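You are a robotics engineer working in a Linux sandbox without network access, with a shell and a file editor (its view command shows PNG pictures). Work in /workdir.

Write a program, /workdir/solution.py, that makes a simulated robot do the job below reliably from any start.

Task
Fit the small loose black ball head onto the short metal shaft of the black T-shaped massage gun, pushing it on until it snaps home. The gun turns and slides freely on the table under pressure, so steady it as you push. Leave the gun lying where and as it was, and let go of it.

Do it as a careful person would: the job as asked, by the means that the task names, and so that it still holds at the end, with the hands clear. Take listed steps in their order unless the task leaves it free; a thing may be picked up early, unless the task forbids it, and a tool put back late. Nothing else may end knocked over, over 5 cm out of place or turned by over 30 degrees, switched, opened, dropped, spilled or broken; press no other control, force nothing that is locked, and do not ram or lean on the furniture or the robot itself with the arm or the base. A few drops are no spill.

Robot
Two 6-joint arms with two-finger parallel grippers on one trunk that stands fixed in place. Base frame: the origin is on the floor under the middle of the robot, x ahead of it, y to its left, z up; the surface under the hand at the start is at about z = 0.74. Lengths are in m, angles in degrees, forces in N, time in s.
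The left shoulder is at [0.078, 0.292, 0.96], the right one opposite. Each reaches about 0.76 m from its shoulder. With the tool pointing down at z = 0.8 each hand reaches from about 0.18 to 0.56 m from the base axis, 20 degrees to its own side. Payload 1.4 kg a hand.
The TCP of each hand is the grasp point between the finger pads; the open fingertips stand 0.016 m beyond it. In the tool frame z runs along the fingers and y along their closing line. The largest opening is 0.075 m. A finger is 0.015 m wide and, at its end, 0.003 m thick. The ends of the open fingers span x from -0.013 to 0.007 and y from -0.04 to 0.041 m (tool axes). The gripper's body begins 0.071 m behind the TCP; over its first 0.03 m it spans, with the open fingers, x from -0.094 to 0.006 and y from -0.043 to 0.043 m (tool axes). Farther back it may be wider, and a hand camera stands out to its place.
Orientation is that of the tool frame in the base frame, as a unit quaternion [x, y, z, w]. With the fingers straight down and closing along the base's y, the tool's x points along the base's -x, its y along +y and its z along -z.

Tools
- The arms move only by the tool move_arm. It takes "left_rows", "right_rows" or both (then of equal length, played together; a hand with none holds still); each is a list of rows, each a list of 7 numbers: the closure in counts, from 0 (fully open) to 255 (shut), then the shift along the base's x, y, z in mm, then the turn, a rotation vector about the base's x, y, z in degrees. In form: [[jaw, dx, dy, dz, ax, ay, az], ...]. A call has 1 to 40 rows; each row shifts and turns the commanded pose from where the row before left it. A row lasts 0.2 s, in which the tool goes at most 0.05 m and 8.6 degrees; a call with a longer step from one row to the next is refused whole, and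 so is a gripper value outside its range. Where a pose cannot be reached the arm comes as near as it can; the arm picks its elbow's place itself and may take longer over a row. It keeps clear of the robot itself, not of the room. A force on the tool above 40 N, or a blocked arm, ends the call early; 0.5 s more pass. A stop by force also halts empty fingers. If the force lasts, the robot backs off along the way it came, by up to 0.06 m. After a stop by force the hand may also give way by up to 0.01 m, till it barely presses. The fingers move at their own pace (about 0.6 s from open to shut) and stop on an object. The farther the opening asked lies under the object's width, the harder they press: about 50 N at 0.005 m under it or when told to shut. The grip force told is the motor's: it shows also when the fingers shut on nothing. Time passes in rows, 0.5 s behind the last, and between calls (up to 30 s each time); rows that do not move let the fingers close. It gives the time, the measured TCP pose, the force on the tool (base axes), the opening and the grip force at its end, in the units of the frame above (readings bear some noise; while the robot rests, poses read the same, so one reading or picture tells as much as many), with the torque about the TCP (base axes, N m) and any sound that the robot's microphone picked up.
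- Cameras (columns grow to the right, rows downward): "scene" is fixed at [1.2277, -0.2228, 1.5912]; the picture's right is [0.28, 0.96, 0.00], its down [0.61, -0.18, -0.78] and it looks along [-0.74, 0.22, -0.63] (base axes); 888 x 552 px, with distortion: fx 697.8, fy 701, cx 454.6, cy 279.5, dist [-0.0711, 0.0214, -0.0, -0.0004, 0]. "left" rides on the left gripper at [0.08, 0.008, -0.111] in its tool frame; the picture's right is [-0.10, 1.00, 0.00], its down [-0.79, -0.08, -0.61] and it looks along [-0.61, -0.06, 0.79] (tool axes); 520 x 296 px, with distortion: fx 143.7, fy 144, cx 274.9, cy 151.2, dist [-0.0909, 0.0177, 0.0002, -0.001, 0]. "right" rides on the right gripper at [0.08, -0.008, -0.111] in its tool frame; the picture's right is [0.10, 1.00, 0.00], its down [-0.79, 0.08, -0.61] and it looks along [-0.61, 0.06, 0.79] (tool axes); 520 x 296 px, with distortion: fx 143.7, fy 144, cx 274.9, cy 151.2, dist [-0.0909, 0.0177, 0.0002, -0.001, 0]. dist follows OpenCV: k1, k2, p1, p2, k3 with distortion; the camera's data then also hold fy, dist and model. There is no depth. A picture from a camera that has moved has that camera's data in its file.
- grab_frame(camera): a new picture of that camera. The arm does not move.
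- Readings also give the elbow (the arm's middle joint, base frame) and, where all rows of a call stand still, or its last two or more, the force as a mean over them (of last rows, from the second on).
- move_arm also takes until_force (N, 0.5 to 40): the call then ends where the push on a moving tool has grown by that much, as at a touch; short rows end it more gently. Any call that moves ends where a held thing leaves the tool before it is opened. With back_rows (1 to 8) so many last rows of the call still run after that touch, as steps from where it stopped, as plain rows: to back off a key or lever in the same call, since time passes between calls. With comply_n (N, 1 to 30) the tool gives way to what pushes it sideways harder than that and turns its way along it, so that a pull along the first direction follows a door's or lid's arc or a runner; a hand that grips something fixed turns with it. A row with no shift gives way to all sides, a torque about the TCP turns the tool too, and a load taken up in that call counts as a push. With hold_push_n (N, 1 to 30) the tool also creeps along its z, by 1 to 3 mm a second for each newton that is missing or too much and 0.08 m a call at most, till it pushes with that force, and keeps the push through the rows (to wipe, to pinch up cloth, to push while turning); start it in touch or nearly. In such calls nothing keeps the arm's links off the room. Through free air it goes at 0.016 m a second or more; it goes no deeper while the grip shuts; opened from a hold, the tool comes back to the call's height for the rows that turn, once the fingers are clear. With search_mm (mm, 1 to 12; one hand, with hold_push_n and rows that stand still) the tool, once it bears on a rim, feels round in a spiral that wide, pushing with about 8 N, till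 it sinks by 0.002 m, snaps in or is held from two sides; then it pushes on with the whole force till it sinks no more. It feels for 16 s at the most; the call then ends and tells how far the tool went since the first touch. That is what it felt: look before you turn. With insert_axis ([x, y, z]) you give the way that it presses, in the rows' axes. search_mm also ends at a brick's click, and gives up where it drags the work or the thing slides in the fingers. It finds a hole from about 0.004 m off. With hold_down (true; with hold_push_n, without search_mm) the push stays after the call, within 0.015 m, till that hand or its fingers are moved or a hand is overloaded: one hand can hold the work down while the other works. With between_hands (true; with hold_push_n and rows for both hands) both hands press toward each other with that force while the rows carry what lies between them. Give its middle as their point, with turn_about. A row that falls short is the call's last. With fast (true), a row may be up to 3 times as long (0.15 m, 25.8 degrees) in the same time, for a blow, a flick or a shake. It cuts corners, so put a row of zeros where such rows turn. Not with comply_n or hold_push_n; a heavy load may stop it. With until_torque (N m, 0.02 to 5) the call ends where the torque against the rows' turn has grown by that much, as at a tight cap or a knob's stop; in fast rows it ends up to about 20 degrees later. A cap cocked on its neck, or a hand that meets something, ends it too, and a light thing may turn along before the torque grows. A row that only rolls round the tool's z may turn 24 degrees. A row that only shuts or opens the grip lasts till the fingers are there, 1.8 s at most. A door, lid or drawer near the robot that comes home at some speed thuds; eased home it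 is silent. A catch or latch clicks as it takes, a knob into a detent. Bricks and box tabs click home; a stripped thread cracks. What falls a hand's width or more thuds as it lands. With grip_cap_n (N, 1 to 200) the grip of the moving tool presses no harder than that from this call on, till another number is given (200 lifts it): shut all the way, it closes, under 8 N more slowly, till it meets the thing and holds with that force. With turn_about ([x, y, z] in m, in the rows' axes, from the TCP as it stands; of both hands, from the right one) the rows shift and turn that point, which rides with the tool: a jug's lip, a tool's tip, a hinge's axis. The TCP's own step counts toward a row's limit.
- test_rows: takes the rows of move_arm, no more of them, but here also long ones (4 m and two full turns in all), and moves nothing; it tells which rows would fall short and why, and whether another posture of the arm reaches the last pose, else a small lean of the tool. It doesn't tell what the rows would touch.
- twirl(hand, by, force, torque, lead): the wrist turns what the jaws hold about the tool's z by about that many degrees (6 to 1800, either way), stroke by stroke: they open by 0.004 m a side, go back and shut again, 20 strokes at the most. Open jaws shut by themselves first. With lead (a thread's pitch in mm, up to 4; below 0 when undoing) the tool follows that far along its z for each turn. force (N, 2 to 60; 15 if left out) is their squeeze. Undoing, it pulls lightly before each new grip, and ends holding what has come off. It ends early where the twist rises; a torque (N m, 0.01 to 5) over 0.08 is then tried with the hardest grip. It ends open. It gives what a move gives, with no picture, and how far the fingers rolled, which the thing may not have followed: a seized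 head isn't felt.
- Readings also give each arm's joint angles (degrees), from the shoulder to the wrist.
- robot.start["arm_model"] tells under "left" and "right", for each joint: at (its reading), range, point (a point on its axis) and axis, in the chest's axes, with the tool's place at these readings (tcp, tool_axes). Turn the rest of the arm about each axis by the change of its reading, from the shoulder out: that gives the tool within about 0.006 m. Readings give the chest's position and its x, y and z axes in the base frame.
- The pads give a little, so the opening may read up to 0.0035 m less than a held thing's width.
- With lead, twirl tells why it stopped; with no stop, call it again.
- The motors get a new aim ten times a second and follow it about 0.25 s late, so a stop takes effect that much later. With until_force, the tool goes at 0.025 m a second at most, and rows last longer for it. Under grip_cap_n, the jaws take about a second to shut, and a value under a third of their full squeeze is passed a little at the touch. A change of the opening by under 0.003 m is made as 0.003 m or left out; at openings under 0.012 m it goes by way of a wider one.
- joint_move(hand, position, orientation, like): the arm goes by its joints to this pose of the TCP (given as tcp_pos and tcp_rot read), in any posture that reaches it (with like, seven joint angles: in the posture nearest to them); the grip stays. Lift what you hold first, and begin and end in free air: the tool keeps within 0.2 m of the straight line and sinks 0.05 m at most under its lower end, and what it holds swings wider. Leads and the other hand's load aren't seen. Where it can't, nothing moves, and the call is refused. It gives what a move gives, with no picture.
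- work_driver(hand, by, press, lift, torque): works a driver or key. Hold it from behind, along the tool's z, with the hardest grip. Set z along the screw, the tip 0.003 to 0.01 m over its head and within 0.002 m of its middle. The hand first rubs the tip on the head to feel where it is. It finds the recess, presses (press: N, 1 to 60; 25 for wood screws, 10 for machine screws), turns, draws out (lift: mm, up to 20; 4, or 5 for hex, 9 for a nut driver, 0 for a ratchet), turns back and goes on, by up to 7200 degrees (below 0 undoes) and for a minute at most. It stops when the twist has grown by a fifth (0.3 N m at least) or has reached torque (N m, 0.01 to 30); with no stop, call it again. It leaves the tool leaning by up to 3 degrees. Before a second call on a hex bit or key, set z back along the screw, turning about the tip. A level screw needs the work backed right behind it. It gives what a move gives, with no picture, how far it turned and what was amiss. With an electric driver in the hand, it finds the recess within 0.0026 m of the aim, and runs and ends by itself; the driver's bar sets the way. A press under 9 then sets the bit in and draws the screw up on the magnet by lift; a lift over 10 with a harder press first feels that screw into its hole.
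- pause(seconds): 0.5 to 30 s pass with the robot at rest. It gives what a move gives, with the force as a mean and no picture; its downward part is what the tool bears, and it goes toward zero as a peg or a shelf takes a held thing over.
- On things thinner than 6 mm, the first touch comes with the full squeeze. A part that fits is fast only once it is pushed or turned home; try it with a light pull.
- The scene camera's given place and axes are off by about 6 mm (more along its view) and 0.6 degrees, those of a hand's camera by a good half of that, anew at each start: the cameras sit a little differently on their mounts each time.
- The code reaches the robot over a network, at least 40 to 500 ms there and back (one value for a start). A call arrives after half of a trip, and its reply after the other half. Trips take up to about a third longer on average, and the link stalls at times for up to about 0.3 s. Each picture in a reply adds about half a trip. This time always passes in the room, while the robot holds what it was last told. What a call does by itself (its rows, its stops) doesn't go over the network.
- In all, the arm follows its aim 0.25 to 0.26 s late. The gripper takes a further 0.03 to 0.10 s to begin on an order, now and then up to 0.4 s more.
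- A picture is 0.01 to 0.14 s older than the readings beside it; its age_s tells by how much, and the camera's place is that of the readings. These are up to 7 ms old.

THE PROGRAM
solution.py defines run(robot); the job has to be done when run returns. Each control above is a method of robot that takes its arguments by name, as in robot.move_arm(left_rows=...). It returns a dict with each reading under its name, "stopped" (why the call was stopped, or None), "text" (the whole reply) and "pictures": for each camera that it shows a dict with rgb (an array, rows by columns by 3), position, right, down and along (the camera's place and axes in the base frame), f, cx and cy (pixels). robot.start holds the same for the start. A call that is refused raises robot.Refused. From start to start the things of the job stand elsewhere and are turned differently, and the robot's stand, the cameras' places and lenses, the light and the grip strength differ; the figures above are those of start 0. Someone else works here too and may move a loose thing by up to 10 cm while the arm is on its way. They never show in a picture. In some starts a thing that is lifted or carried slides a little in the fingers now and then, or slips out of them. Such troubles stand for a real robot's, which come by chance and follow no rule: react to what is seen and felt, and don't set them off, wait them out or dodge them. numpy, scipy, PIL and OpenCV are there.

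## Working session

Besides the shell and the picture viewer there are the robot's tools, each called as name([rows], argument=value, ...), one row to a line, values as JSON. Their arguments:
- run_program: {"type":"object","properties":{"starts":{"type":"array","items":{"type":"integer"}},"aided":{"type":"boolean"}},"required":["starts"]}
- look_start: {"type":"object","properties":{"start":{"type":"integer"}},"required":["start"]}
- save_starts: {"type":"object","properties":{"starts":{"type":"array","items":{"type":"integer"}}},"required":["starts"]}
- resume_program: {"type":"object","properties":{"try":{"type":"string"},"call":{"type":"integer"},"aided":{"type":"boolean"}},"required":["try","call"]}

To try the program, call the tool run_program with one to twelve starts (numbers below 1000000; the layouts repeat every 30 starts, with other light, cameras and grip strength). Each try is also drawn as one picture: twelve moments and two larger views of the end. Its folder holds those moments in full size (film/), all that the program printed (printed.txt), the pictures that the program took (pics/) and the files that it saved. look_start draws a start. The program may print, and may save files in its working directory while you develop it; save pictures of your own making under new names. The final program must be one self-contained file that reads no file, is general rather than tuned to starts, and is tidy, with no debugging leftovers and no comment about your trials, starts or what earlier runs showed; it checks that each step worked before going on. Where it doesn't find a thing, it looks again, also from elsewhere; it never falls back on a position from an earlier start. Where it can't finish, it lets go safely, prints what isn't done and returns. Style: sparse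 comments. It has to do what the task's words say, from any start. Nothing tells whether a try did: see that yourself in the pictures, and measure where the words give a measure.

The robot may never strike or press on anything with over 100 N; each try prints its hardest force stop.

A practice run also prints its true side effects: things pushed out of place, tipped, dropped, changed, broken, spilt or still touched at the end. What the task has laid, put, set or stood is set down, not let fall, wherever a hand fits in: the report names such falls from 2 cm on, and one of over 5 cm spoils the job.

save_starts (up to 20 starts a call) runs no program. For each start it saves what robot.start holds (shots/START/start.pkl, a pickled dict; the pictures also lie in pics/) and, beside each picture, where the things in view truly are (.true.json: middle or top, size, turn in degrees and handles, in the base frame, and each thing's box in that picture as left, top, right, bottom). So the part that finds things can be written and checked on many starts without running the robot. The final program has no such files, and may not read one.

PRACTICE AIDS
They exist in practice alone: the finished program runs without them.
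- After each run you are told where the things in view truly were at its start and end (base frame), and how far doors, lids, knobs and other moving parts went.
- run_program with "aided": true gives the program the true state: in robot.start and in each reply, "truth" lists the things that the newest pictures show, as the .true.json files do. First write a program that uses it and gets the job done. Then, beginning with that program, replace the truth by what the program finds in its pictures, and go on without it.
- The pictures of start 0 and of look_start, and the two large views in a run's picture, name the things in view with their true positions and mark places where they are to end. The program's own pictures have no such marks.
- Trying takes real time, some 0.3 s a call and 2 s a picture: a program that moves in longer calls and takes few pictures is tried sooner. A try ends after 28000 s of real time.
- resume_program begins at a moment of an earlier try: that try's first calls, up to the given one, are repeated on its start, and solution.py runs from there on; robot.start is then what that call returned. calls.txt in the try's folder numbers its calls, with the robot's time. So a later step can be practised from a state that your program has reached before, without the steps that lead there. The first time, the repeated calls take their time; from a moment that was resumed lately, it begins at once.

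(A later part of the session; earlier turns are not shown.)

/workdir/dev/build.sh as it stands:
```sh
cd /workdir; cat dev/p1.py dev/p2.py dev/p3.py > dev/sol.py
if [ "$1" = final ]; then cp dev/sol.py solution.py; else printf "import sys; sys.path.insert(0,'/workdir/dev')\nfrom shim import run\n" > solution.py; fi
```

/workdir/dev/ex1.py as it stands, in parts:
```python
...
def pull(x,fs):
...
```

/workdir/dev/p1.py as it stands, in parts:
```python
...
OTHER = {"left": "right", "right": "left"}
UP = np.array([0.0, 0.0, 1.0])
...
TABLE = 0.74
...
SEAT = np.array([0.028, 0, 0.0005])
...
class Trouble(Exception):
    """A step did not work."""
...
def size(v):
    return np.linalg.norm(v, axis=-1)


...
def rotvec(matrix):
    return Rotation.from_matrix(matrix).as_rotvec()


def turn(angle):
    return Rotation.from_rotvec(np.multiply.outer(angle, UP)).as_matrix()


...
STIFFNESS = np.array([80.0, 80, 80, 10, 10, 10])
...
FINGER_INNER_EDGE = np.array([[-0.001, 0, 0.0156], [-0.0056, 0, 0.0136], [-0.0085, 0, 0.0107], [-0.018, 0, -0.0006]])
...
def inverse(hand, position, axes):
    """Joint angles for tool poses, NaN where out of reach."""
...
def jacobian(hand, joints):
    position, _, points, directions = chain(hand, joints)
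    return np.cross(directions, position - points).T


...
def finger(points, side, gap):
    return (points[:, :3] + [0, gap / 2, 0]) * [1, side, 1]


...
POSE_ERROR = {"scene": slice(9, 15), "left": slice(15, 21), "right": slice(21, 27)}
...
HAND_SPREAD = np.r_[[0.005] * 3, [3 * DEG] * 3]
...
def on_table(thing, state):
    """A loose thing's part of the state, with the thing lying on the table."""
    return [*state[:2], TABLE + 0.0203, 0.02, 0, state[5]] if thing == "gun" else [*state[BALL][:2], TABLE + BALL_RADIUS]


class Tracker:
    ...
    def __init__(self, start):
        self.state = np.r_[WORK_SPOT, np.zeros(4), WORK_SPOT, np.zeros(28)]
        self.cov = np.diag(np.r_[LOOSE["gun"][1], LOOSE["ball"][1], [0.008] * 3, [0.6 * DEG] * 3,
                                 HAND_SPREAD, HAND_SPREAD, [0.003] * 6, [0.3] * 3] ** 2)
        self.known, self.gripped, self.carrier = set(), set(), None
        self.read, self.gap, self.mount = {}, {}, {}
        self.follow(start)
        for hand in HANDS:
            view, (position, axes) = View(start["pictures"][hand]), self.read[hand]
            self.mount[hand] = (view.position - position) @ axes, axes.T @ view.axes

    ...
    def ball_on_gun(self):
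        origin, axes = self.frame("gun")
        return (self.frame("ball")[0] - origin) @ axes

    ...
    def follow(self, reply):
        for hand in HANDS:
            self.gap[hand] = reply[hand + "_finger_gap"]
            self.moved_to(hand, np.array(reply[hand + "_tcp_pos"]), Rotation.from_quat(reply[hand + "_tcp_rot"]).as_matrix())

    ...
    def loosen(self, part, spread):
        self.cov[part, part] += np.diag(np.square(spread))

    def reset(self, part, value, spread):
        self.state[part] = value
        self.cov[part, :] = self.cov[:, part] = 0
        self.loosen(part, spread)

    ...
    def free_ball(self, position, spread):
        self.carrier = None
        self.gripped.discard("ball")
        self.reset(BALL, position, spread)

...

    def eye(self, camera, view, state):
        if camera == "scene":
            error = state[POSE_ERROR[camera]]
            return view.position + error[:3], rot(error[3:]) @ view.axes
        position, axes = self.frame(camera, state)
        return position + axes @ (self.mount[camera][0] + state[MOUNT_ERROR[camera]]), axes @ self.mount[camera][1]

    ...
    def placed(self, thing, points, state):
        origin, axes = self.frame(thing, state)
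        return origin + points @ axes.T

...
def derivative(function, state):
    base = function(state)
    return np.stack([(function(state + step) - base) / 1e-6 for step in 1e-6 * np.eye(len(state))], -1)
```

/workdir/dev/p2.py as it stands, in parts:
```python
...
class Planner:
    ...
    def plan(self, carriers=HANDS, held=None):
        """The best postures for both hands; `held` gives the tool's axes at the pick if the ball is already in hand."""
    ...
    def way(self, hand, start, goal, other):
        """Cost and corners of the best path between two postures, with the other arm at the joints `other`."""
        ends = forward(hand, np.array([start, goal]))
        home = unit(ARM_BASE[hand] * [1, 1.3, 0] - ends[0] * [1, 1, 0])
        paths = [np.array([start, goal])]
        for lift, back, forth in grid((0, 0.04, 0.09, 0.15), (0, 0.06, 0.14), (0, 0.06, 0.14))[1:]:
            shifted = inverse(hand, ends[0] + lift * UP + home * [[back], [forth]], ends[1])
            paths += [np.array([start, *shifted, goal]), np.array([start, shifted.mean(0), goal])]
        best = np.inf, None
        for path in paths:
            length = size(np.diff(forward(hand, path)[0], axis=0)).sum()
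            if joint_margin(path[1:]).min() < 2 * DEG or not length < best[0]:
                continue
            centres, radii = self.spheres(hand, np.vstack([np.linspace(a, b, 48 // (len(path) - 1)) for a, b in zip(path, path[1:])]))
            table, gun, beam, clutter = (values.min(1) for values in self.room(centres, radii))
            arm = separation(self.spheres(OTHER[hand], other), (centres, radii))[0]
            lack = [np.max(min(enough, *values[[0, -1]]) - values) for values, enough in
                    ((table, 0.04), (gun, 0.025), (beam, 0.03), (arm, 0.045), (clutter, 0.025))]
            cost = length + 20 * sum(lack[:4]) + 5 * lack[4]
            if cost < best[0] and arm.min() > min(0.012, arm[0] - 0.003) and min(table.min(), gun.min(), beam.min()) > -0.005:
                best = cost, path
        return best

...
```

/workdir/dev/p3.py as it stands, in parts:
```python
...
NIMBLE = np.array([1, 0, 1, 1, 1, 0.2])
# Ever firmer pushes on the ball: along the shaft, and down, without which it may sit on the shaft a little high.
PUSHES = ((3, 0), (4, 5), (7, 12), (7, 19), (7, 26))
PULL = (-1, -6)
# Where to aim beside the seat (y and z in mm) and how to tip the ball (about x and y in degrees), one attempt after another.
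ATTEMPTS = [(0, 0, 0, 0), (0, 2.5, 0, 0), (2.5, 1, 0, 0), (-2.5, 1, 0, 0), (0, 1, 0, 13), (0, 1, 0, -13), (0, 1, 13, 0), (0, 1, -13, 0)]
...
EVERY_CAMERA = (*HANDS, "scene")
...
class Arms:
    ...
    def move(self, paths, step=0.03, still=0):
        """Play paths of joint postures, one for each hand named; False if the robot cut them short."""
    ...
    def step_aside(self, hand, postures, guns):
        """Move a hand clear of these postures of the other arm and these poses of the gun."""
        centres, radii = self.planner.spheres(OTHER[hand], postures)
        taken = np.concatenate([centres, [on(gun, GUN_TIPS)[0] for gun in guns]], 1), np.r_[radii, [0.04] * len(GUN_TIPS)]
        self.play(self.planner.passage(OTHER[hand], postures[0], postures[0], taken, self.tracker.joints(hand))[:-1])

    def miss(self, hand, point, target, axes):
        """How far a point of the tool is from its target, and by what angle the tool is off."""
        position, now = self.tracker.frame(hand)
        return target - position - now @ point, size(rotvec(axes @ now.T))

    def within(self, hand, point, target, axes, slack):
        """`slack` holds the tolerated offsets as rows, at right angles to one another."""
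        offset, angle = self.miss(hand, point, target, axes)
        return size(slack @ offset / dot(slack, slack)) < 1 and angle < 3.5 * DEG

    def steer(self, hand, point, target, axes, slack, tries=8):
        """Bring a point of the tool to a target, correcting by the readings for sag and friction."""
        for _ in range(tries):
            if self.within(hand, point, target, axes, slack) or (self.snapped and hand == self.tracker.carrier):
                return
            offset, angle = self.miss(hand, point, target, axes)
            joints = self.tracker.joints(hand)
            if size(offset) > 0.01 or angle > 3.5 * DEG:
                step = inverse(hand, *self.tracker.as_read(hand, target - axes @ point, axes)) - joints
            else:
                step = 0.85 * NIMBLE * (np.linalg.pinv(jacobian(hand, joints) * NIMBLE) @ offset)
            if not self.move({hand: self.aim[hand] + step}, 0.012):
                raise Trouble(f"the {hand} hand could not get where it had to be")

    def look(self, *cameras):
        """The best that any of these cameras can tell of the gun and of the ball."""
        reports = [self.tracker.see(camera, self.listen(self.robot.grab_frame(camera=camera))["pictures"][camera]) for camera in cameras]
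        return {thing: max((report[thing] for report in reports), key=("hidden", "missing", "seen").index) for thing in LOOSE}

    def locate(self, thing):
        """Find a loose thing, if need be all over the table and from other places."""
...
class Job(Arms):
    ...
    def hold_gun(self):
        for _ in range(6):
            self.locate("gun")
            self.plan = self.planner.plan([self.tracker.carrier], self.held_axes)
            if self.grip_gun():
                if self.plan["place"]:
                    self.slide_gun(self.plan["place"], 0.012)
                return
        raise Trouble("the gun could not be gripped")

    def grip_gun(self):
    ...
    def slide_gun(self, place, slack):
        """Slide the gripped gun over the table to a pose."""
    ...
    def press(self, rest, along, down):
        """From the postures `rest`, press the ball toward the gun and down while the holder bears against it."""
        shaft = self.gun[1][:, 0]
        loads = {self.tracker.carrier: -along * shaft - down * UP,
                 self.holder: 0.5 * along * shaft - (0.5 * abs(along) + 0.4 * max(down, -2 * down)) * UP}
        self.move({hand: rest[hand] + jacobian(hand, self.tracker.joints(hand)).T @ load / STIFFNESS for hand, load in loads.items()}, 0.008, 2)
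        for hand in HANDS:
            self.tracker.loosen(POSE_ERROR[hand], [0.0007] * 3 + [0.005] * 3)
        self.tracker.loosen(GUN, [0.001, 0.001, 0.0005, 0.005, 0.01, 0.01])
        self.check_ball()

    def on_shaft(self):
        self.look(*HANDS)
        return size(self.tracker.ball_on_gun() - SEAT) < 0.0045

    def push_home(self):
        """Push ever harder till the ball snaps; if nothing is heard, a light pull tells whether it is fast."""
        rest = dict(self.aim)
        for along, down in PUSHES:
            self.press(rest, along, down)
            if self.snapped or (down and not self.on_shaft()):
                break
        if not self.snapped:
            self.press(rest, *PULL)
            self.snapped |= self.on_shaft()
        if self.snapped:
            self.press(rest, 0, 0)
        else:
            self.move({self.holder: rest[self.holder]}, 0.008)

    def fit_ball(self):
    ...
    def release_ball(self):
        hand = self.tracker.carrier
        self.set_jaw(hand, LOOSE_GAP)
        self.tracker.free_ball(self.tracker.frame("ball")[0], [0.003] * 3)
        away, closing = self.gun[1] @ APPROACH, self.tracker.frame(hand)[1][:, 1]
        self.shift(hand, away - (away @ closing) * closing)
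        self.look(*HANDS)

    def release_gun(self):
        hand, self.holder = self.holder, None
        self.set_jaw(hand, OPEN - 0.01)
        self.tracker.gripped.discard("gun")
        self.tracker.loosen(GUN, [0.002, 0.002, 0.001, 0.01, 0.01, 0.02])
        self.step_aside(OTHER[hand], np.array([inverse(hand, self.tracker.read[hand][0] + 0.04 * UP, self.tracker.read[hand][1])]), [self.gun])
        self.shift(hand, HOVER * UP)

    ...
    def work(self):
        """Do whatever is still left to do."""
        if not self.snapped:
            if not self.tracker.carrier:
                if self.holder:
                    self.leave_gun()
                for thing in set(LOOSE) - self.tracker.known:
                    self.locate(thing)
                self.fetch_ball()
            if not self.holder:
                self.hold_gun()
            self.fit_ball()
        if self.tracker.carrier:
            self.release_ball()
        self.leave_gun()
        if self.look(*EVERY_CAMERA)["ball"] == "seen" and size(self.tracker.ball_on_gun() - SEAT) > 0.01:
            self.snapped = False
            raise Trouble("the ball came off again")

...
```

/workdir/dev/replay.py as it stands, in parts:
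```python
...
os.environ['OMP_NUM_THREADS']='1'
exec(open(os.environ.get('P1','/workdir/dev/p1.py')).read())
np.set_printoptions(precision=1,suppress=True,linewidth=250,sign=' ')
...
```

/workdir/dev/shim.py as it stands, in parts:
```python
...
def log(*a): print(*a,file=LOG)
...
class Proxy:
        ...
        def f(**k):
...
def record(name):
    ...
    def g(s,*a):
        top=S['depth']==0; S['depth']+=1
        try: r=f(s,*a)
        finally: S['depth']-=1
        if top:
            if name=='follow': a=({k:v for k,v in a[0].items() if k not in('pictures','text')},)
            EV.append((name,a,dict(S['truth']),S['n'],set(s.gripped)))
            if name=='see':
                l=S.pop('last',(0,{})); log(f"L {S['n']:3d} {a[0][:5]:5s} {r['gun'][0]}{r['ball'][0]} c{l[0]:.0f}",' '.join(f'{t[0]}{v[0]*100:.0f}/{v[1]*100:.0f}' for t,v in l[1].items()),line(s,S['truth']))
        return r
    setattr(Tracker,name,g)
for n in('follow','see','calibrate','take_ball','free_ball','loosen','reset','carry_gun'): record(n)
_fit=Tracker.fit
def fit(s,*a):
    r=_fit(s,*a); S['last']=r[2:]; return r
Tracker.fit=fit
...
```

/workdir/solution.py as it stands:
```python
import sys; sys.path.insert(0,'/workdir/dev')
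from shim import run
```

```bash
cd /workdir; python3 - <<'E'
def sub(f,a,b):
    s=open(f).read(); assert s.count(a)==1,(f,a,s.count(a)); open(f,'w').write(s.replace(a,b))
sub('dev/p1.py','''    def eye(self, camera, view, state):
''','''    def touch_table(self, hand):
        """Take in that something bears a hand up: the table, if the fingertips are near it."""
        tips = np.vstack([finger(FINGER_INNER_EDGE, side, self.gap[hand]) for side in (1, -1)])

        def height(state):
            return self.placed(hand, tips, state)[:, 2].min(keepdims=True) - TABLE
        if height(self.state) < 0.015:
            self.loosen(POSE_ERROR[hand], 0.4 * HAND_SPREAD)
            slope = derivative(height, self.state)
            gain = self.cov @ slope.T / (slope @ self.cov @ slope.T + 0.0005 ** 2)
            self.state, self.cov = self.state - gain @ height(self.state), self.cov - gain @ slope @ self.cov

    def eye(self, camera, view, state):
''')
sub('dev/p1.py','''        self.read, self.gap, self.mount = {}, {}, {}
''','''        self.read, self.gap, self.force, self.mount = {}, {}, {}, {}
''')
sub('dev/p1.py','''            self.gap[hand] = reply[hand + "_finger_gap"]
''','''            self.gap[hand], self.force[hand] = reply[hand + "_finger_gap"], np.array(reply[hand + "_wrist_force"])
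''')
sub('dev/p2.py','''        paths = [np.array([start, goal])]
''','''        paths = [np.array([start, goal])]
        if np.array_equal(start, goal):
            return 0, paths[0]
''')
sub('dev/p3.py','''PULL = (-1, -6)
''','''PULL = (-3, -13)
''')
sub('dev/p3.py','''# Ever firmer''','''# Forces up to these may be the joints' friction alone.
FRICTION = np.array([16, 16, 5.5])
# Ever firmer''')
sub('dev/p3.py','''        for _ in range(tries):
            if self.within(hand, point, target, axes, slack) or (self.snapped and hand == self.tracker.carrier):
                return
            offset, angle = self.miss(hand, point, target, axes)
            joints = self.tracker.joints(hand)
''','''        for again in range(tries):
            if hand != self.tracker.carrier and self.tracker.force[hand][2] > FRICTION[2]:
                self.tracker.touch_table(hand)
                self.move({hand: self.aim[hand] + self.flex(hand, self.tracker.force[hand] * UP)}, 0.012)
            offset, angle = self.miss(hand, point, target, axes)
            stuck = again and any(-np.sign(offset) * self.tracker.force[hand] > FRICTION)
            if stuck or self.within(hand, point, target, axes, slack) or (self.snapped and hand == self.tracker.carrier):
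                return
            joints = self.tracker.joints(hand)
''')
sub('dev/p3.py','''    def miss(self, hand''','''    def flex(self, hand, force):
        """By how much to aim the soft joints beyond where they are for the tool to push with this force."""
        return jacobian(hand, self.tracker.joints(hand)).T @ force / STIFFNESS

    def miss(self, hand''')
sub('dev/p3.py','''rest[hand] + jacobian(hand, self.tracker.joints(hand)).T @ load / STIFFNESS for''','''rest[hand] + self.flex(hand, load) for''')
sub('dev/p3.py','''            if self.grip_gun():
                if self.plan["place"]:
                    self.slide_gun(self.plan["place"], 0.012)
                return
''','''            if self.grip_gun():
                return
''')
sub('dev/p3.py','''                self.hold_gun()
            self.fit_ball()
''','''                self.hold_gun()
            if self.plan["place"]:
                self.slide_gun(self.plan["place"], 0.012)
            self.fit_ball()
''')
sub('dev/p3.py','''        """Push ever harder till the ball snaps; if nothing is heard, a light pull tells whether it is fast."""
        rest = dict(self.aim)
        for along, down in PUSHES:
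            self.press(rest, along, down)
            if self.snapped or (down and not self.on_shaft()):
                break
        if not self.snapped:
            self.press(rest, *PULL)
            self.snapped |= self.on_shaft()
        if self.snapped:
''','''        """Push ever harder till the ball snaps; if nothing is heard, it is fast only if it also withstands a pull."""
        rest = dict(self.aim)
        for along, down in (*PUSHES, PULL):
            self.press(rest, along, down)
            if self.snapped or (down and not self.on_shaft()):
                break
        else:
            self.snapped = True
        if self.snapped:
''')
sub('dev/p3.py','''        self.step_aside(OTHER[hand], np.array([inverse(hand, self.tracker.read[hand][0] + 0.04 * UP, self.tracker.read[hand][1])]), [self.gun])
''','''        position, axes = self.tracker.read[hand]
        with suppress(Trouble):
            self.step_aside(OTHER[hand], inverse(hand, position + 0.04 * UP, axes)[None], [self.gun])
''')
sub('dev/p3.py',"- SEAT) > 0.01:","- SEAT) > 0.008:")
sub('dev/shim.py',"'reset','carry_gun')","'reset','carry_gun','touch_table')")
sub('dev/shim.py',"            if name=='see':\n","            if name=='touch_table': log('   !! touch',a[0])\n            if name=='see':\n")
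sub('dev/shim.py',"l=S.pop('last',(0,{}));","l=([f[2:] for f in S.pop('fits',[]) if f[0] is s.state]+[(0,{})])[0];")
sub('dev/shim.py',"S['last']=r[2:]; return r","S.setdefault('fits',[]).append(r); return r")
E
rm dev/p1b.py; bash dev/build.sh; python3 -c "import sys; sys.path.insert(0,'dev'); import shim"
```

```text
(no output)
```

run_program(starts=[15,8,0], aided=true)

```text
start 15: the program ran to its end; ended at 89 s after 63 calls; force stops 0; side effects: none; picture: runs/035_start15/film.png
truly, at the start (base frame, m): massage gun middle [0.331, 0.058, 0.76], turned -55.0 degrees; ball head middle [0.37, -0.06, 0.755], turned -90.0 degrees; flat side panel middle [0.615, 0.269, 0.74], its own corners [[0.509, 0.327, 0.74], [0.507, 0.215, 0.74], [0.722, 0.211, 0.74], [0.724, 0.323, 0.74]], 100% lying open; mate cup middle [0.558, -0.217, 0.788], turned -90.0 degrees; flask cup middle [0.558, -0.315, 0.972], turned -70.0 degrees; flat side panel middle [0.676, 0.261, 0.741], its own corners [[0.572, 0.323, 0.741], [0.565, 0.212, 0.741], [0.78, 0.198, 0.74], [0.787, 0.31, 0.74]], 100% lying open; vacuum flask middle [0.558, -0.315, 0.857], turned -70.0 degrees; phone middle [0.647, -0.07, 0.79], turned -130.0 degrees; inner tier steel tube middle [0.567, 0.552, 0.951], turned -164.0 degrees; panel sleeve middle [0.566, 0.556, 0.951], turned -164.0 degrees; loose steel tube middle [0.729, 0.053, 0.745], turned -90.0 degrees; inner tier side panel middle [0.566, 0.556, 0.85], its own corners [[0.55, 0.61, 0.758], [0.582, 0.502, 0.758], [0.582, 0.502, 0.942], [0.55, 0.61, 0.942]], 5% lying open
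truly, at the end (base frame, m): massage gun middle [0.331, 0.059, 0.76], turned -56.0 degrees; ball head middle [0.412, 0.023, 0.761], turned -86.0 degrees; phone middle [0.647, -0.07, 0.79], turned -130.0 degrees; mate cup middle [0.558, -0.217, 0.788], turned -90.0 degrees; vacuum flask middle [0.558, -0.315, 0.857], turned -70.0 degrees; carton lid middle [0.733, -0.138, 0.795], turned to -0.0 degrees (shut 0.0, open 170.0); green carton middle [0.733, -0.138, 0.767], turned -130.0 degrees; loose steel tube middle [0.729, 0.053, 0.745], turned -90.0 degrees; loose steel tube middle [0.741, 0.028, 0.745], turned -92.0 degrees; flask cup middle [0.558, -0.315, 0.972], turned -70.0 degrees; loose steel tube middle [0.775, 0.008, 0.745], turned -92.0 degrees; loose steel tube middle [0.77, 0.04, 0.745], turned -92.0 degrees; black case middle [0.695, -0.316, 0.767], turned -130.0 degrees; flat side panel middle [0.615, 0.269, 0.74], its own corners [[0.509, 0.327, 0.74], [0.507, 0.215, 0.74], [0.722, 0.211, 0.74], [0.724, 0.323, 0.74]], 100% lying open; pen middle [0.55, -0.41, 0.745], turned -30.0 degrees; instruction leaflet middle [0.796, -0.236, 0.794], its own corners [[0.831, -0.109, 0.804], [0.678, -0.294, 0.806], [0.763, -0.363, 0.8], [0.913, -0.178, 0.779]], 100% lying open
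truly, parts that move: carton lid turns from 0 (shut) to 170 (open) degrees: -0 at the start, -0 to -0 on the way, -0 at the end

start 8: the program ran to its end; ended at 329 s after 288 calls; force stops 0; side effects: none; picture: runs/035_start8/film.png
truly, at the start (base frame, m): massage gun middle [0.57, 0.1, 0.76], turned -109.0 degrees; ball head middle [0.42, -0.06, 0.755], turned -90.0 degrees; flat side panel middle [0.665, 0.269, 0.74], its own corners [[0.559, 0.327, 0.74], [0.557, 0.215, 0.74], [0.772, 0.211, 0.74], [0.774, 0.323, 0.74]], 100% lying open; mate cup middle [0.608, -0.217, 0.788], turned -90.0 degrees; flask cup middle [0.608, -0.315, 0.972], turned -70.0 degrees; vacuum flask middle [0.608, -0.315, 0.857], turned -70.0 degrees; flat side panel middle [0.726, 0.261, 0.741], its own corners [[0.622, 0.323, 0.741], [0.615, 0.212, 0.741], [0.83, 0.198, 0.74], [0.837, 0.31, 0.74]], 100% lying open; phone middle [0.697, -0.07, 0.79], turned -130.0 degrees
truly, at the end (base frame, m): massage gun middle [0.569, 0.095, 0.76], turned -109.0 degrees; phone middle [0.697, -0.07, 0.79], turned -130.0 degrees; mate cup middle [0.608, -0.217, 0.788], turned -90.0 degrees; ball head middle [0.588, 0.009, 0.761], turned 45.0 degrees; carton lid middle [0.783, -0.138, 0.795], turned to -0.0 degrees (shut 0.0, open 170.0); vacuum flask middle [0.608, -0.315, 0.857], turned -70.0 degrees; green carton middle [0.783, -0.138, 0.767], turned -130.0 degrees; flask cup middle [0.608, -0.315, 0.972], turned -70.0 degrees; loose steel tube middle [0.791, 0.028, 0.745], turned -92.0 degrees; loose steel tube middle [0.779, 0.053, 0.745], turned -90.0 degrees; loose steel tube middle [0.825, 0.008, 0.745], turned -92.0 degrees; black case middle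 [0.745, -0.316, 0.767], turned -130.0 degrees; loose steel tube middle [0.82, 0.04, 0.745], turned -92.0 degrees; flat side panel middle [0.665, 0.269, 0.74], its own corners [[0.559, 0.327, 0.74], [0.557, 0.215, 0.74], [0.772, 0.211, 0.74], [0.774, 0.323, 0.74]], 100% lying open; instruction leaflet middle [0.846, -0.236, 0.794], its own corners [[0.881, -0.109, 0.804], [0.728, -0.294, 0.806], [0.813, -0.363, 0.8], [0.963, -0.178, 0.779]], 100% lying open; pen middle [0.6, -0.41, 0.745], turned -30.0 degrees
truly, parts that move: carton lid turns from 0 (shut) to 170 (open) degrees: -0 at the start, -0 to -0 on the way, -0 at the end
Not done: the ball head is not fitted (the ball could not be picked up).

start 0: the program ran to its end; ended at 82 s after 68 calls; force stops 0; side effects: none; picture: runs/035_start0/film.png
truly, at the start (base frame, m): massage gun middle [0.517, 0.164, 0.76], turned 27.0 degrees; ball head middle [0.47, -0.11, 0.755], turned -90.0 degrees; mate cup middle [0.658, -0.267, 0.788], turned -90.0 degrees; phone middle [0.747, -0.12, 0.79], turned -130.0 degrees; flask cup middle [0.658, -0.365, 0.972], turned -70.0 degrees
truly, at the end (base frame, m): massage gun middle [0.517, 0.164, 0.76], turned 27.0 degrees; ball head middle [0.563, 0.239, 0.761], turned 164.0 degrees; flat side panel middle [0.715, 0.219, 0.74], its own corners [[0.609, 0.277, 0.74], [0.607, 0.165, 0.74], [0.822, 0.161, 0.74], [0.824, 0.273, 0.74]], 100% lying open; flat side panel middle [0.776, 0.211, 0.741], its own corners [[0.672, 0.273, 0.741], [0.665, 0.162, 0.741], [0.88, 0.148, 0.74], [0.887, 0.26, 0.74]], 100% lying open; inner tier side panel middle [0.666, 0.506, 0.85], its own corners [[0.65, 0.56, 0.758], [0.682, 0.452, 0.758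], [0.682, 0.452, 0.942], [0.65, 0.56, 0.942]], 5% lying open; phone middle [0.747, -0.12, 0.79], turned -130.0 degrees; loose steel tube middle [0.829, 0.003, 0.745], turned -90.0 degrees; inner tier steel tube middle [0.667, 0.502, 0.951], turned -164.0 degrees; panel sleeve middle [0.666, 0.506, 0.951], turned -164.0 degrees; panel sleeve middle [0.666, 0.506, 0.748], turned -164.0 degrees; mate cup middle [0.658, -0.267, 0.788], turned -90.0 degrees; loose steel tube middle [0.841, -0.022, 0.745], turned -92.0 degrees; loose steel tube middle [0.87, -0.01, 0.745], turned -92.0 degrees; loose steel tube middle [0.875, -0.042, 0.745], turned -92.0 degrees
truly, parts that move: carton lid turns from 0 (shut) to 170 (open) degrees: -0 at the start, -0 to -0 on the way, -0 at the end
```

```bash
cd /workdir; python3 dev/sum.py 035 | cut -c1-250; grep -n -A60 "^# slide_gun" runs/035_start8/log.txt | cut -c1-190 | head -130
```

```text
0 1.90 right [-60. -41.5] 90/5/0 fit 178/-30/-1 slide[-36 -59 140] np2 err[0.1 1.5 -0.7] tilt4/1 tries1 SNAP@b [1. 0. dist 0mm/0 gun 0mm/0 top1 68 80.5 (([29. , -1.1, 0. ]), 1) HOME
8 6.90 right [-60.8 -74.2] 264/45/-6 fit 152/30/-7 slide[-156 -53 -80] np17 err[0. -0.5 0.3] tilt2/1 tries2 SNAP@press 7 12 dist 0mm/0 gun 5mm/0 top14 288 329.3 (([29.1, -1. , 0. ]), 1) HOME
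         !! touch ri !! touch right
         !! touch ri !! touch right
         !! touch ri !! touch right
         !! touch ri !! touch right
        186 208.0 mo !!', {'heard': 'pop'})
      ## trouble in  fetch_ball the right hand could not get where it had to be
      ## trouble in  fetch_ball the ball could not be picked up
15 0.18 right [-60.8 -43. ] 89/-10/8 fit 170/-30/-0 np2 err[0.4 0.4 -0.1] tilt1/1 tries1 SNAP@press 7 19 dist 0mm/0 gun 1mm/-1 top1 63 85.7 (([29.1, 0. , 0. ]), 1) HOME
39:# slide_gun 0.012
40-# step_aside right
41-   29  38.1 move l11 p[ 476.5   74.5  765.2] F[ 4.7 -0.7 -0.8] g37.1 true[  83.5 -133.8   45. ] t1 
42-L  30 left  ss c3 g42/50 b21/29 est[  82.4 -131.8   48.7] true[  83.5 -133.8   45. ] tilt1/2 dg[-0.8 -0.2 -0.3]-0.2 db[-0.3  0.9 -0.6]
43-L  31 scene ss c3 g72/73 b17/17 est[  82.1 -132.6   50. ] true[  83.5 -133.8   45. ] tilt1/2 dg[ 0.2 -0.3 -1.2]-0.3 db[-0.3  1.3 -0.5]
44-# step_aside right
45-   32  40.5 move l2 p[ 463.9   75.8  765.1] F[ 3.6 -1.3  0.1] g37.1 true[  83. -124.   45.] t1 
46-L  33 left  ss c0 g42/49 b21/29 est[  82.7 -122.2   49.2] true[  83. -124.   45.] tilt1/1 dg[-0.7  0.7 -1.7]-0.4 db[-0.3  1.3 -0.4]
47-L  34 scene ss c2 g70/73 b17/17 est[  82.4 -122.3   49. ] true[  83. -124.   45.] tilt1/1 dg[-0.5  0.1 -1.1]-0.5 db[-0.5  1.5 -0.1]
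48-# fit_ball
49-   35  44.0 move r9 p[537.7 -32.9 815.5] F[-8.7 -1.4  1. ] g24.8 true[55. -6. 37.] t3 
50-L  36 left  ss c3 g44/47 b17/19 est[55.5 -3.5 36.5] true[55. -6. 37.] tilt3/1 dg[-0.2  0.3 -0.9]-0.4 db[ 1.1 -0.3 -1.8]
51-L  37 right ss c3 g48/59 b46/48 est[55.2 -4.8 36.4] true[55. -6. 37.] tilt3/1 dg[ 0.1  0.4 -0.8]-0.4 db[ 0.1  0.1 -1.8]
52-L  38 scene ss c1 g71/73 b17/17 est[55.3 -4.9 36.8] true[55. -6. 37.] tilt3/1 dg[ 0.1  0.5 -0.7]-0.4 db[ 0.   0.  -1.3]
53-# bring_ball [ 20.   0.  22.] [ 5.  5.  5.] ['right']
54-   39  46.7 move r2 p[543.1 -27.8 794.4] F[ 3.   0.5  0.2] g24.8 true[50. -0. 14.] t1 
55-   40  47.6 move r1 p[541.8 -26.4 796.8] F[ 0.2 -0.5  0. ] g24.8 true[48. -1. 16.] t1 
56-L  41 right ss c5 g46/57 b44/46 est[48.7 -0.3 15.9] true[48. -0. 16.] tilt1/1 dg[ 1.   0.5 -0.6]-0.4 db[ 0.  -0.3 -0.9]
57-# bring_ball [ 10.   0.   2.] [ 3.   2.   2.5]
58-   42  49.4 move r2 p[545.6 -16.9 793. ] F[-11.   -2.3   1.8] g24.8 true[ 41.   6.  13.] t3 
59-   43  50.4 move r1 p[542.9 -14.2 784.6] F[-3.5 -1.   1.6] g26.6 true[ 39.   3.   5.] t2 
60-L  44 left  ss c1 g45/49 b17/19 est[ 37.1   0.5   4.8] true[ 39.   3.   5.] tilt2/1 dg[ 0.9  0.6 -0.7]-0.4 db[-1.9  2.4 -1. ]
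61-L  45 right ss c15 g44/57 b48/48 est[ 38.9   2.5   4.3] true[ 39.   3.   5.] tilt2/1 dg[ 0.6  1.1 -0.7]-0.3 db[-0.2  1.1 -1.5]
62-L  46 scene ss c1 g72/73 b19/19 est[ 39.    2.5   4.5] true[ 39.   3.   5.] tilt2/1 dg[ 0.5  1.1 -0.5]-0.3 db[-0.3  1.1 -1.2]
63-   47  52.9 move r1 p[541.8 -13.1 784.1] F[-1.  -1.1  1.3] g27.7 true[ 38.   2.   4.] t2 
64-   48  53.8 move r1 p[541.1 -13.3 782.2] F[ 0.   0.7 -0.3] g27.7 true[ 38.   1.   2.] t2 
65-L  49 left  ss c0 g43/49 b12/12 est[ 38.4   1.    2.3] true[ 38.   1.   2.] tilt2/1 dg[ 0.4  1.1 -0.6]-0.3 db[ 0.2  0.7 -0.5]
66-L  50 right ss c0 g45/57 b48/48 est[ 38.1   0.5   2.4] true[ 38.   1.   2.] tilt2/1 dg[ 0.5  1.2 -0.6]-0.3 db[-0.3  1.  -0.3]
67-L  51 scene ss c1 g73/73 b21/21 est[ 38.    0.5   2.3] true[ 38.   1.   2.] tilt2/1 dg[ 0.4  1.2 -0.5]-0.3 db[-0.4  1.2 -0.4]
68-# bring_ball [ 1.  0.  0.] [ 1.8  1.   1.8]
69-   52  56.4 move r1 p[537.3  -4.9 780.4] F[-8.1 -2.2  1.6] g27.7 true[29. -3.  0.] t2 
70-   53  57.3 move r1 p[539.9  -3.4 781.9] F[ 2.2 -0.7  1.2] g27.7 true[28. -0.  1.] t3 
71-L  54 left  ss c2 g41/48 b15/15 est[28.6 -0.4  1.5] true[28. -0.  1.] tilt3/1 dg[ 0.3  1.1 -0.6]-0.4 db[-0.3  0.5 -0.2]
72-L  55 right ss c2 g47/60 b38/38 est[ 28.4   0.2   1.5] true[28. -0.  1.] tilt3/1 dg[ 0.1  1.2 -0.6]-0.4 db[ 0.   0.8 -0.2]
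73-# press 3 0
74-   56  60.0 move l4 p[ 462.7   75.5  764.7] F[ 1.6  1.1  1.4] g36.7 r4 p[539.8  -1.1 782.1] F[-9.6 -5.5  2. ] g27.7 true[28. -0.  1.] t3 
75-# press 4 5
76-   57  62.1 move l7 p[ 461.9   75.6  764.3] F[ 2.4  0.6  2.5] g36.7 r7 p[539.4  -0.7 780.1] F[ 0.9 -3.1  6. ] g27.7 true[28. -0.  1.] t3 
77-L  58 left  ss c2 g41/47 b10/10 est[ 26.9   0.3   1.5] true[28. -0.  1.] tilt3/1 dg[-0.5  0.3 -0.9]-0.4 db[-0.5  1.4 -0.5]
78-L  59 right ss c2 g47/61 b38/38 est[ 27.8   0.1   1. ] true[28. -0.  1.] tilt3/1 dg[-0.6  1.  -0.8]-0.2 db[-0.6  1.2 -0.9]
79-# press 7 12
80-   60  65.4 move l8 p[ 461.1   74.8  763.4] F[ 2.3  2.   5.9] g36.7 r8 p[538.5  -0.7 775.6] F[-0.1 -5.5 12.4] g27.7 true[28. -0.  0.] t3 ('!!', {'heard': 'snap'})
81-# press 0 0
82-   61  68.4 move l11 p[ 462.9   77.1  765.1] F[ 0.8 -0.6 -0. ] g36.7 r11 p[540.1  -3.3 780.4] F[-2.8 -1.1  1.3] g27.7 true[28. -0.  0.] t2 
83-# release_ball
84-   62  69.5 move r1 p[541.4  -3.4 780.6] F[-0.1 -0.   0.9] g44.6 true[28. -0.  0.] t1 
85-   63  71.2 move r4 p[540.5 -27.2 811.9] F[ 2.2  1.1 -1.6] g44.6 true[28. -0.  0.] t1 
86-L  64 left  ss c2 g43/48 b58/73 est[30.4  3.2 -0.5] true[28. -0.  0.] tilt1/1 dg[-0.6  1.1 -0.5]-0.1 db[ 2.5 -1.4 -1.1]
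87-L  65 right ss c11 g49/62 b92/92 est[ 28.6   0.    0.3] true[28. -0.  0.] tilt1/1 dg[ 1.3 -0.7 -0.4]-0.2 db[ 1.3 -1.2 -0.2]
88-# leave_gun
89:# slide_gun 0.005
90-# step_aside right
91-   66  73.7 move r4 p[536.3 -27.4 900.7] F[-2.6 -0.9 -2.7] g44.6 true[28. -0.  0.] t1 
92-   67  77.1 move l13 p[ 538.3  118.9  764.5] F[-5.2  1.5  2.8] g36.7 true[28.7 -0.7 -1. ] t0 
93-L  68 left  ss c35 g29/34 b71/75 est[ 32.1   1.5 -15.2] true[28.7 -0.7 -1. ] tilt0/0 dg[ 3.1  2.9  4.6]0.4 db[ 5.5 -1.6 -9.5]
94-L  69 scene ss c18 g66/67 b81/81 est[33.2 -5.5 -9.1] true[28.7 -0.7 -1. ] tilt0/0 dg[ 2.   1.   1.4]0.3 db[-3.6 -2.  -6. ]
95-# step_aside right
96-   70  79.4 move l3 p[ 547.7  118.   766.5] F[-5.8  0.3  1.8] g36.7 true[28.7 -0.7 -2. ] t1 
97-L  71 left  ss c23 g27/33 b56/75 est[ 30.5  -5.8 -19. ] true[28.7 -0.7 -2. ] tilt1/1 dg[ 6.   2.3  6. ]1.1 db[  2.1   1.  -10.3]
98-L  72 scene ss c19 g40/63 b79/79 est[ 34.5 -10.3 -18. ] true[28.7 -0.7 -2. ] tilt1/1 dg[ 8.1  3.5  7.8]1.3 db[-1.5 -0.6 -6.6]
99-# step_aside right
100-   73  81.7 move l2 p[ 547.9  116.   767.3] F[-5.6  2.7  2. ] g36.7 true[27.8  0.6 -3. ] t2 
101-L  74 left  ss c35 g24/33 b60/69 est[ 36.   -8.3 -23.4] true[27.8  0.6 -3. ] tilt2/2 dg[  8.5   3.9  12.3]2.4 db[ 0.1 -3.7 -5.8]
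102-L  75 scene ss c11 g39/63 b79/79 est[ 34.4 -13.  -22. ] true[27.8  0.6 -3. ] tilt2/2 dg[ 11.8   4.5  11.7]2.9 db[-0.6 -0.4 -5.3]
103-# step_aside right
104-   76  83.9 move l2 p[ 549.5  113.3  772.1] F[-2.3  2.1  2.9] g36.7 true[28.2 -0.3 -7. ] t4 
105-L  77 left  ss c12 g22/33 b54/65 est[ 31.8 -17.8 -28.5] true[28.2 -0.3 -7. ] tilt4/4 dg[ 10.9   4.1  15.3]2.6 db[-4.  2. -4.]
106-L  78 scene ss c9 g36/62 b73/73 est[ 34.5 -16.1 -26.9] true[28.2 -0.3 -7. ] tilt4/4 dg[ 13.3   4.3  14.6]3.4 db[-0.  -0.4 -4.1]
107-# step_aside right
108-   79  86.6 move l3 p[ 550.   112.4  774.6] F[-3.   1.5  5.3] g36.7 true[ 27.7   0.1 -10. ] t6 
109-L  80 left  ss c10 g19/35 b44/58 est[ 29.7 -20.7 -32.2] true[ 27.7   0.1 -10. ] tilt6/6 dg[ 10.8   4.8  18.3]3.2 db[-5.2  4.6 -3. ]
110-L  81 scene ss c17 g33/62 b69/69 est[ 34.4 -19.3 -30.4] true[ 27.7   0.1 -10. ] tilt6/6 dg[ 15.2   5.   17.2]4.4 db[ 0.1  0.4 -3.1]
111-# step_aside right
112-   82  89.8 move l3 p[ 548.6  113.6  768.8] F[-4.5  3.5  5.6] g36.4 true[28.1 -0.9 -6. ] t6 
113-L  83 left  ss c31 g24/35 b38/38 est[ 32.1  -3.2 -26.7] true[28.1 -0.9 -6. ] tilt6/6 dg[ 7.4 -2.  15.3]-1.2 db[ 5.4 -7.7 -3. ]
114-L  84 scene ss c56 g55/64 b73/73 est[ 33.3  -5.9 -10.7] true[27.3  0.4 -6. ] tilt6/6 dg[ 7.5  2.9  3.9]1.0 db[ 1.  -0.3 -3. ]
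115-# release_gun
116-   85  92.1 move l1 p[ 544.1  120.9  763.7] F[-3.   2.5  5.6] g65.5 true[29.  -0.5  0. ] t1 
117-# step_aside right
118-   86  93.3 move r2 p[533.4 -27.6 949.6] F[-14.9  -3.5  -2.9] g44.6 true[29.  -0.5  0. ] t1 
119-   87  95.1 move l5 p[ 519.6  128.6  790.1] F[ 0.3 -0.2 -2.1] g65.5 true[29.  -0.5  0. ] t1 
120-# clear_hands
121-# step_aside left
122-   88  96.9 move l5 p[ 425.3  164.7  828.1] F[ 6.  -3.6 -1.3] g65.5 true[29.  -0.5  0. ] t1 
123-# step_aside right
124-# locate gun
125-L  89 scene sh c23 g88/99 est[34.1 -4.6 -9. ] true[29.  -0.5  0. ] tilt1/1 dg[ 6.6  2.5  4.1]-0.7 db[ 1.  -0.4 -6. ]
126-L  90 left  sm c54 g81/96 est[17.8 -3.1 -5.9] true[29.  -0.5  0. ] tilt1/1 dg[  0.1 -12.4  -0.1]-3.8 db[ 1.  -0.4 -6. ]
127-L  91 right ss c19 g92/99 b79/79 est[26.7  0.7 -5.9] true[29.  -0.5  0. ] tilt1/1 dg[ 0.6 -2.3 -0.1]-1.9 db[ 1.8 -0.2 -5.9]
128-L  92 scene ss c1 g98/99 b79/79 est[33.2 -2.8 -6.1] true[29.  -0.5  0. ] tilt1/1 dg[ 3.8  1.5  0.2]-0.8 db[-0.2 -1.4 -6. ]
129-# back_off
130-   93 100.5 move l1 p[ 424.6  164.5  827.8] F[ 1.2  0.2 -1. ] g74.5 true[29.  -0.5  0. ] t1 
131-   94 101.5 move l1 p[ 424.6  164.5  827.9] F[-0.5  0.6 -1.3] g74.5 true[29.  -0.5  0. ] t1 
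132-   95 102.7 move r1 p[535.  -26.8 952.2] F[-5.7 -1.4 -0.2] g74.9 true[29.  -0.5  0. ] t1 
133-   96 103.6 move r1 p[535.  -26.8 952.2] F[-5.2 -1.6  0.1] g74.9 true[29.  -0.5  0. ] t1 
134-# fetch_ball
135-# plan 6.75 carrier right hold [-60.8 -74.2] 264/45/-6 fit 152/30/-7 pick 236/30/-7 slide[-159  -53  -80] 1.6s
136-# close_in right ball [-1.  0.  6.] [ 2.   0.6  2. ]
137-   97 110.6 move r23 p[ 582.1    4.6  823.5] F[ 1.2  1.   0.3] g74.9 true[29.  -0.5  0. ] t1 
138-L  98 right sm c11 g37/75 r46/52 est[33.2 -2.8 -6. ] true[29.  -0.5  0. ] tilt1/1 dg[ 3.3  1.5  0.1]-0.8 db[-0.7 -1.3 -6. ]
139-   99 112.5 move r1 p[ 581.8    4.6  823.3] F[-8.4 -5.1  0.1] g74.9 true[29.  -0.5  0. ] t1 
140-# locate ball
141-L 100 scene ss c0 g98/99 b79/79 est[33.2 -2.9 -6.1] true[29.  -0.5  0. ] tilt1/1 dg[ 3.4  1.6  0.2]-0.8 db[-0.6 -1.2 -6. ]
142-# plan 6.73 carrier right hold [-60.8 -74.2] 264/45/-6 fit 152/30/-7 pick 236/30/-7 slide[-158  -54  -80] 2.0s
143-# close_in right ball [-1.  0.  6.] [ 2.   0.6  2. ]
144-  101 116.2 move r2 p[ 581.9    4.7  823.4] F[-7.  -4.4  0.2] g74.9 true[29.  -0.5  0. ] t1 
145-L 102 right ss c4 g40/70 b44/44 r46/52 est[ 7.8 -1.1 -6.2] true[29.  -0.5  0. ] tilt1/1 dg[ 3.3  1.6  0.2]-0.8 db[10.7 21.5 -6. ]
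146-  103 117.9 move r1 p[ 581.9    4.8  823.4] F[-7.2 -4.4 -0. ] g74.9 true[29.  -0.5  0. ] t1 
147-# locate ball
148-L 104 scene ss c0 g98/99 b79/79 est[33.2 -2.9 -6.2] true[29.  -0.5  0. ] tilt1/1 dg[ 3.4  1.6  0.3]-0.8 db[-0.7 -1.2 -6. ]
149-# plan 6.73 carrier right hold [-60.8 -74.2] 264/45/-6 fit 152/30/-7 pick 236/30/-7 slide[-158  -54  -80] 1.9s
--
261:# slide_gun 0.012
262-# step_aside right
263-  198 224.6 move l14 p[ 449.2   99.   763.7] F[-4.6  2.4  1.1] g36.7 true[-220.1   76.6   75. ] t3 
264-L 199 left  sh c1 g41/46 est[-237.1   52.9   73. ] true[-220.1   76.6   75. ] tilt3/1 dg[-3.3 -2.  -2.3]-3.3 db[11.8  7.1 -2.4]
265-L 200 scene ss c106 g63/72 b33/46 est[-227.4   66.    88.7] true[-220.1   76.6   75. ] tilt3/1 dg[ 1.7  1.8 -3.7]-0.4 db[ 10.3   7.8   7.3]
266-# fit_ball
267-  201 229.7 move r17 p[ 327.9   33.7  803.4] F[ 1.1  1.2 -1.7] g27.4 true[ 28.   16.8  33. ] t3 
268-L 202 left  sh c3 g40/48 est[ 51.3   3.6  39.9] true[ 28.   16.8  33. ] tilt3/1 dg[ 2.7  1.8 -3.8]-0.4 db[-17.7  18.6   3.4]
269-L 203 right sh c15 g39/55 est[ 39.5  12.4  31.6] true[ 28.   16.8  33. ] tilt3/1 dg[ 1.9  3.1 -3.7]-0.7 db[-8.6  9.3 -4.9]
270-L 204 scene ss c55 g61/72 b42/42 est[ 30.2  16.9  34.1] true[ 28.   16.8  33. ] tilt3/1 dg[ 1.   3.6 -4. ]-0.9 db[-1.2  3.7 -3. ]
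271-# bring_ball [ 20.   0.  22.] [ 5.  5.  5.] ['right']
272-  205 232.8 move r3 p[ 314.5   52.4  793.1] F[ 5.5  3.3 -2.6] g27.4 true[ 44.6   3.5  20. ] t4 
273-L 206 right ss c11 g33/45 b48/48 est[ 46.1   2.6  22.2] true[ 44.6   3.5  20. ] tilt4/1 dg[ 0.9  3.8 -4. ]-1.1 db[-0.3  5.2 -1.5]
274-# bring_ball [ 10.   0.   2.] [ 3.   2.   2.5]
275-  207 234.5 move r2 p[ 320.    55.   780.1] F[-3.6 -2.7  1.3] g27.4 true[41.5 -2.1  8. ] t4 
276-  208 235.4 move r1 p[ 325.    59.4  778.6] F[ 0.9  0.4  0.5] g27.4 true[37.3 -6.9  6. ] t6 
277-  209 236.4 move r1 p[ 321.3   54.1  773.1] F[ 0.6  2.   1.3] g27.4 true[40.4 -1.3  1. ] t5 
278-L 210 left  ss c4 g42/48 b31/31 est[40.9 -0.5  2.4] true[40.4 -1.3  1. ] tilt5/1 dg[ 1.   3.8 -4. ]-1.0 db[ 0.5  3.7 -2.3]
```

```bash
cd /workdir; grep -n "carrier" dev/p1.py; sed -n '/def frame/,/def ball_on_gun/p' dev/p1.py
```

```text
300:    The gun is its middle with roll, pitch and yaw; the ball is in the carrier's tool frame while it is carried.
307:        self.known, self.gripped, self.carrier = set(), set(), None
321:            position, axes = self.frame(self.carrier, state) if self.carrier else (np.zeros(3), np.eye(3))
368:        self.state, self.cov, self.carrier = in_tool(self.state), slope @ self.cov @ slope.T, hand
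374:        self.carrier = None
457:        frame = self.frame(self.carrier, state)[1] if thing == "ball" and self.carrier else np.eye(3)
535:        self.loosen(BALL, [0.0006, 0.0001, 0.0006] if camera == self.carrier else [0.0001] * 3)
    def frame(self, thing, state=None):
        """Position and axes of the gun, the ball or a hand's tool."""
        state = self.state if state is None else state
        if thing == "gun":
            axes = rot(state[5] * UP) @ rot([state[3], state[4], 0])
            return state[:3] - axes @ GUN_MIDDLE, axes
        if thing == "ball":
            position, axes = self.frame(self.carrier, state) if self.carrier else (np.zeros(3), np.eye(3))
            return position + axes @ state[BALL], np.eye(3)
        position, axes = self.read[thing]
        error = state[POSE_ERROR[thing]]
        return position + error[:3], rot(error[3:]) @ axes

    def ball_on_gun(self):
```

```bash
cd /workdir; cat > dev/sub.py <<'E'
def sub(f,a,b):
    f='/workdir/dev/'+f+'.py'; s=open(f).read(); assert s.count(a)==1,(f,a,s.count(a)); open(f,'w').write(s.replace(a,b))
E
python3 - <<'E'
import sys; sys.path.insert(0,'dev')
from sub import sub
sub('p1','the ball is in the carrier\'s tool frame while it is carried.','the ball is in the frame of its bearer, a hand or the gun, if it has one.')
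sub('p1','self.known, self.gripped, self.carrier = set(), set(), None','self.known, self.gripped, self.bearer = set(), set(), None')
sub('p1','''    def frame(self, thing, state=None):
''','''    @property
    def carrier(self):
        return self.bearer if self.bearer in HANDS else None

    def frame(self, thing, state=None):
''')
sub('p1','self.frame(self.carrier, state) if self.carrier else (np','self.frame(self.bearer, state) if self.bearer else (np')
sub('p1','self.state, self.cov, self.carrier = in_tool','self.state, self.cov, self.bearer = in_tool')
sub('p1','frame = self.frame(self.carrier, state)[1] if thing == "ball" and self.carrier else','frame = self.frame(self.bearer, state)[1] if thing == "ball" and self.bearer else')
sub('p1','''    def free_ball(self, position, spread):
        self.carrier = None
        self.gripped.discard("ball")
        self.reset(BALL, position, spread)
''','''    def seat_ball(self):
        self.bearer = "gun"
        self.reset(BALL, SEAT, [0.001] * 3)

    def lose_ball(self):
        self.reset(BALL, self.frame("ball")[0], LOOSE["ball"][1])
        self.bearer = None
        self.gripped.discard("ball")
        self.known.discard("ball")

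    def settle_gun(self, play):
        """Take the gun to lie flat on the table, having shifted by about `play`."""
        self.loosen(GUN, play * np.array([1, 1, 0, 0, 0, 10]))
        self.reset(slice(2, 5), on_table("gun", self.state)[2:5], play * np.array([0.3, 4, 4]))
''')
sub('p1','''        self.loosen(GUN, [0.004, 0.004, 0.0015, 0.02, 0.02, 0.04])
''','''        self.settle_gun(0.004)
''')
sub('p2','''    middles = [origin + axes @ GUN_MIDDLE for origin, axes in (first, second)]
    axes = rot(share * rotvec(second[1] @ first[1].T)) @ first[1]
    return middles[0] + share * (middles[1] - middles[0]) - axes @ GUN_MIDDLE, axes
''','''    middles = [origin + axes @ GUN_MIDDLE for origin, axes in (first, second)]
    axes = turn(share * rotvec(second[1] @ first[1].T)[2]) @ first[1]
    return middles[0] + share * (middles[1] - middles[0]) * [1, 1, 0] - axes @ GUN_MIDDLE, axes
''')
sub('p3','''    return size(on(first, GUN_TIPS)[0] - on(second, GUN_TIPS)[0]).max()''','''    return size((on(first, GUN_TIPS)[0] - on(second, GUN_TIPS)[0])[:, :2]).max()''')
sub('p3','''        self.snapped |= "snap" in str(reply.get("heard", ""))
''','''        heard = str(reply.get("heard", ""))
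        if "snap" in heard or "pop" in heard:
            self.snapped = heard.rfind("snap") > heard.rfind("pop")
''')
sub('p3','''            if not self.tracker.carrier:
                self.tracker.free_ball(on(self.gun, SEAT)[0], [0.004] * 3)
''','')
sub('p3','''        self.tracker.free_ball(self.tracker.frame("ball")[0], [0.003] * 3)
''','''        if self.snapped:
            self.tracker.seat_ball()
        else:
            self.tracker.lose_ball()
''')
sub('p3','''        self.tracker.loosen(GUN, [0.002, 0.002, 0.001, 0.01, 0.01, 0.02])
''','''        self.tracker.settle_gun(0.002)
''')
sub('p3','''        if self.look(*EVERY_CAMERA)["ball"] == "seen" and size(self.tracker.ball_on_gun() - SEAT) > 0.008:
            self.snapped = False
            raise Trouble("the ball came off again")
''','''        self.check_fit()
''')
sub('p3','''    def work(self):
''','''    def check_fit(self):
        if self.look(*EVERY_CAMERA)["ball"] == "missing" or not self.snapped:
            self.tracker.lose_ball()
            self.snapped = False
            self.locate("ball")
            if size(self.tracker.ball_on_gun() - SEAT) > 0.015:
                raise Trouble("the ball came off again")

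    def work(self):
''')
sub('p3','''            self.tracker.free_ball(self.tracker.frame("ball")[0], LOOSE["ball"][1])
            self.tracker.known.discard("ball")
''','''            self.release_ball()
''')
sub('shim',"'free_ball',","'seat_ball','lose_ball','settle_gun',")
E
sed -n '/def check_fit/,$p' dev/p3.py
```

```text
    def check_fit(self):
        if self.look(*EVERY_CAMERA)["ball"] == "missing" or not self.snapped:
            self.tracker.lose_ball()
            self.snapped = False
            self.locate("ball")
            if size(self.tracker.ball_on_gun() - SEAT) > 0.015:
                raise Trouble("the ball came off again")

    def work(self):
        """Do whatever is still left to do."""
        if not self.snapped:
            if not self.tracker.carrier:
                if self.holder:
                    self.leave_gun()
                for thing in set(LOOSE) - self.tracker.known:
                    self.locate(thing)
                self.fetch_ball()
            if not self.holder:
                self.hold_gun()
            if self.plan["place"]:
                self.slide_gun(self.plan["place"], 0.012)
            self.fit_ball()
        if self.tracker.carrier:
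            self.release_ball()
        self.leave_gun()
        self.check_fit()

    def back_off(self):
        """After trouble: note what has left the fingers and lift the hands that hold nothing down."""
        carrier = self.tracker.carrier
        if carrier and not self.has_ball():
            self.release_ball()
        if self.holder and not self.has_gun():
            self.release_gun()
        for hand in HANDS:
            if hand != self.holder and not (self.snapped and hand == self.tracker.carrier):
                if hand != self.tracker.carrier:
                    self.set_jaw(hand, OPEN)
                self.shift(hand, max(TABLE + 0.08 - self.tracker.read[hand][0][2], 0) * UP)

    def put_ball_back(self):
        hand = self.tracker.carrier
        point = self.tracker.state[BALL].copy()
        self.travel(hand, self.ball_rest - self.held_axes @ point, self.held_axes, HOVER * UP)
        self.steer(hand, point, self.ball_rest, self.held_axes, 0.002 * np.eye(3))
        self.release_ball()

    def give_up(self):
        if self.tracker.carrier and self.snapped:
            self.release_ball()
        if self.holder:
            with suppress(Trouble):
                self.leave_gun()
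        if self.tracker.carrier:
            self.put_ball_back()
        self.clear_hands()


def run(robot):
    job, troubles = Job(robot), (Trouble, robot.Refused)
    for _ in range(4):
        try:
            return job.work()
        except troubles as trouble:
            reason = trouble
            with suppress(*troubles):
                job.back_off()
    with suppress(*troubles):
        job.give_up()
    print(f"Not done: {'the gun is not back in place' if job.snapped else 'the ball head is not fitted'} ({reason}).")
```

```bash
cd /workdir; python3 - <<'E'
import sys; sys.path.insert(0,'dev')
from sub import sub
sub('p3','''            self.tracker.lose_ball()
            self.snapped = False
            self.locate("ball")
            if size(self.tracker.ball_on_gun() - SEAT) > 0.015:
''','''            self.tracker.lose_ball()
            popped, self.snapped = not self.snapped, False
            self.locate("ball")
            if popped or size(self.tracker.ball_on_gun() - SEAT) > 0.015:
''')
E
bash dev/build.sh; python3 -c "import sys; sys.path.insert(0,'dev'); import shim"
```

```text
(no output)
```

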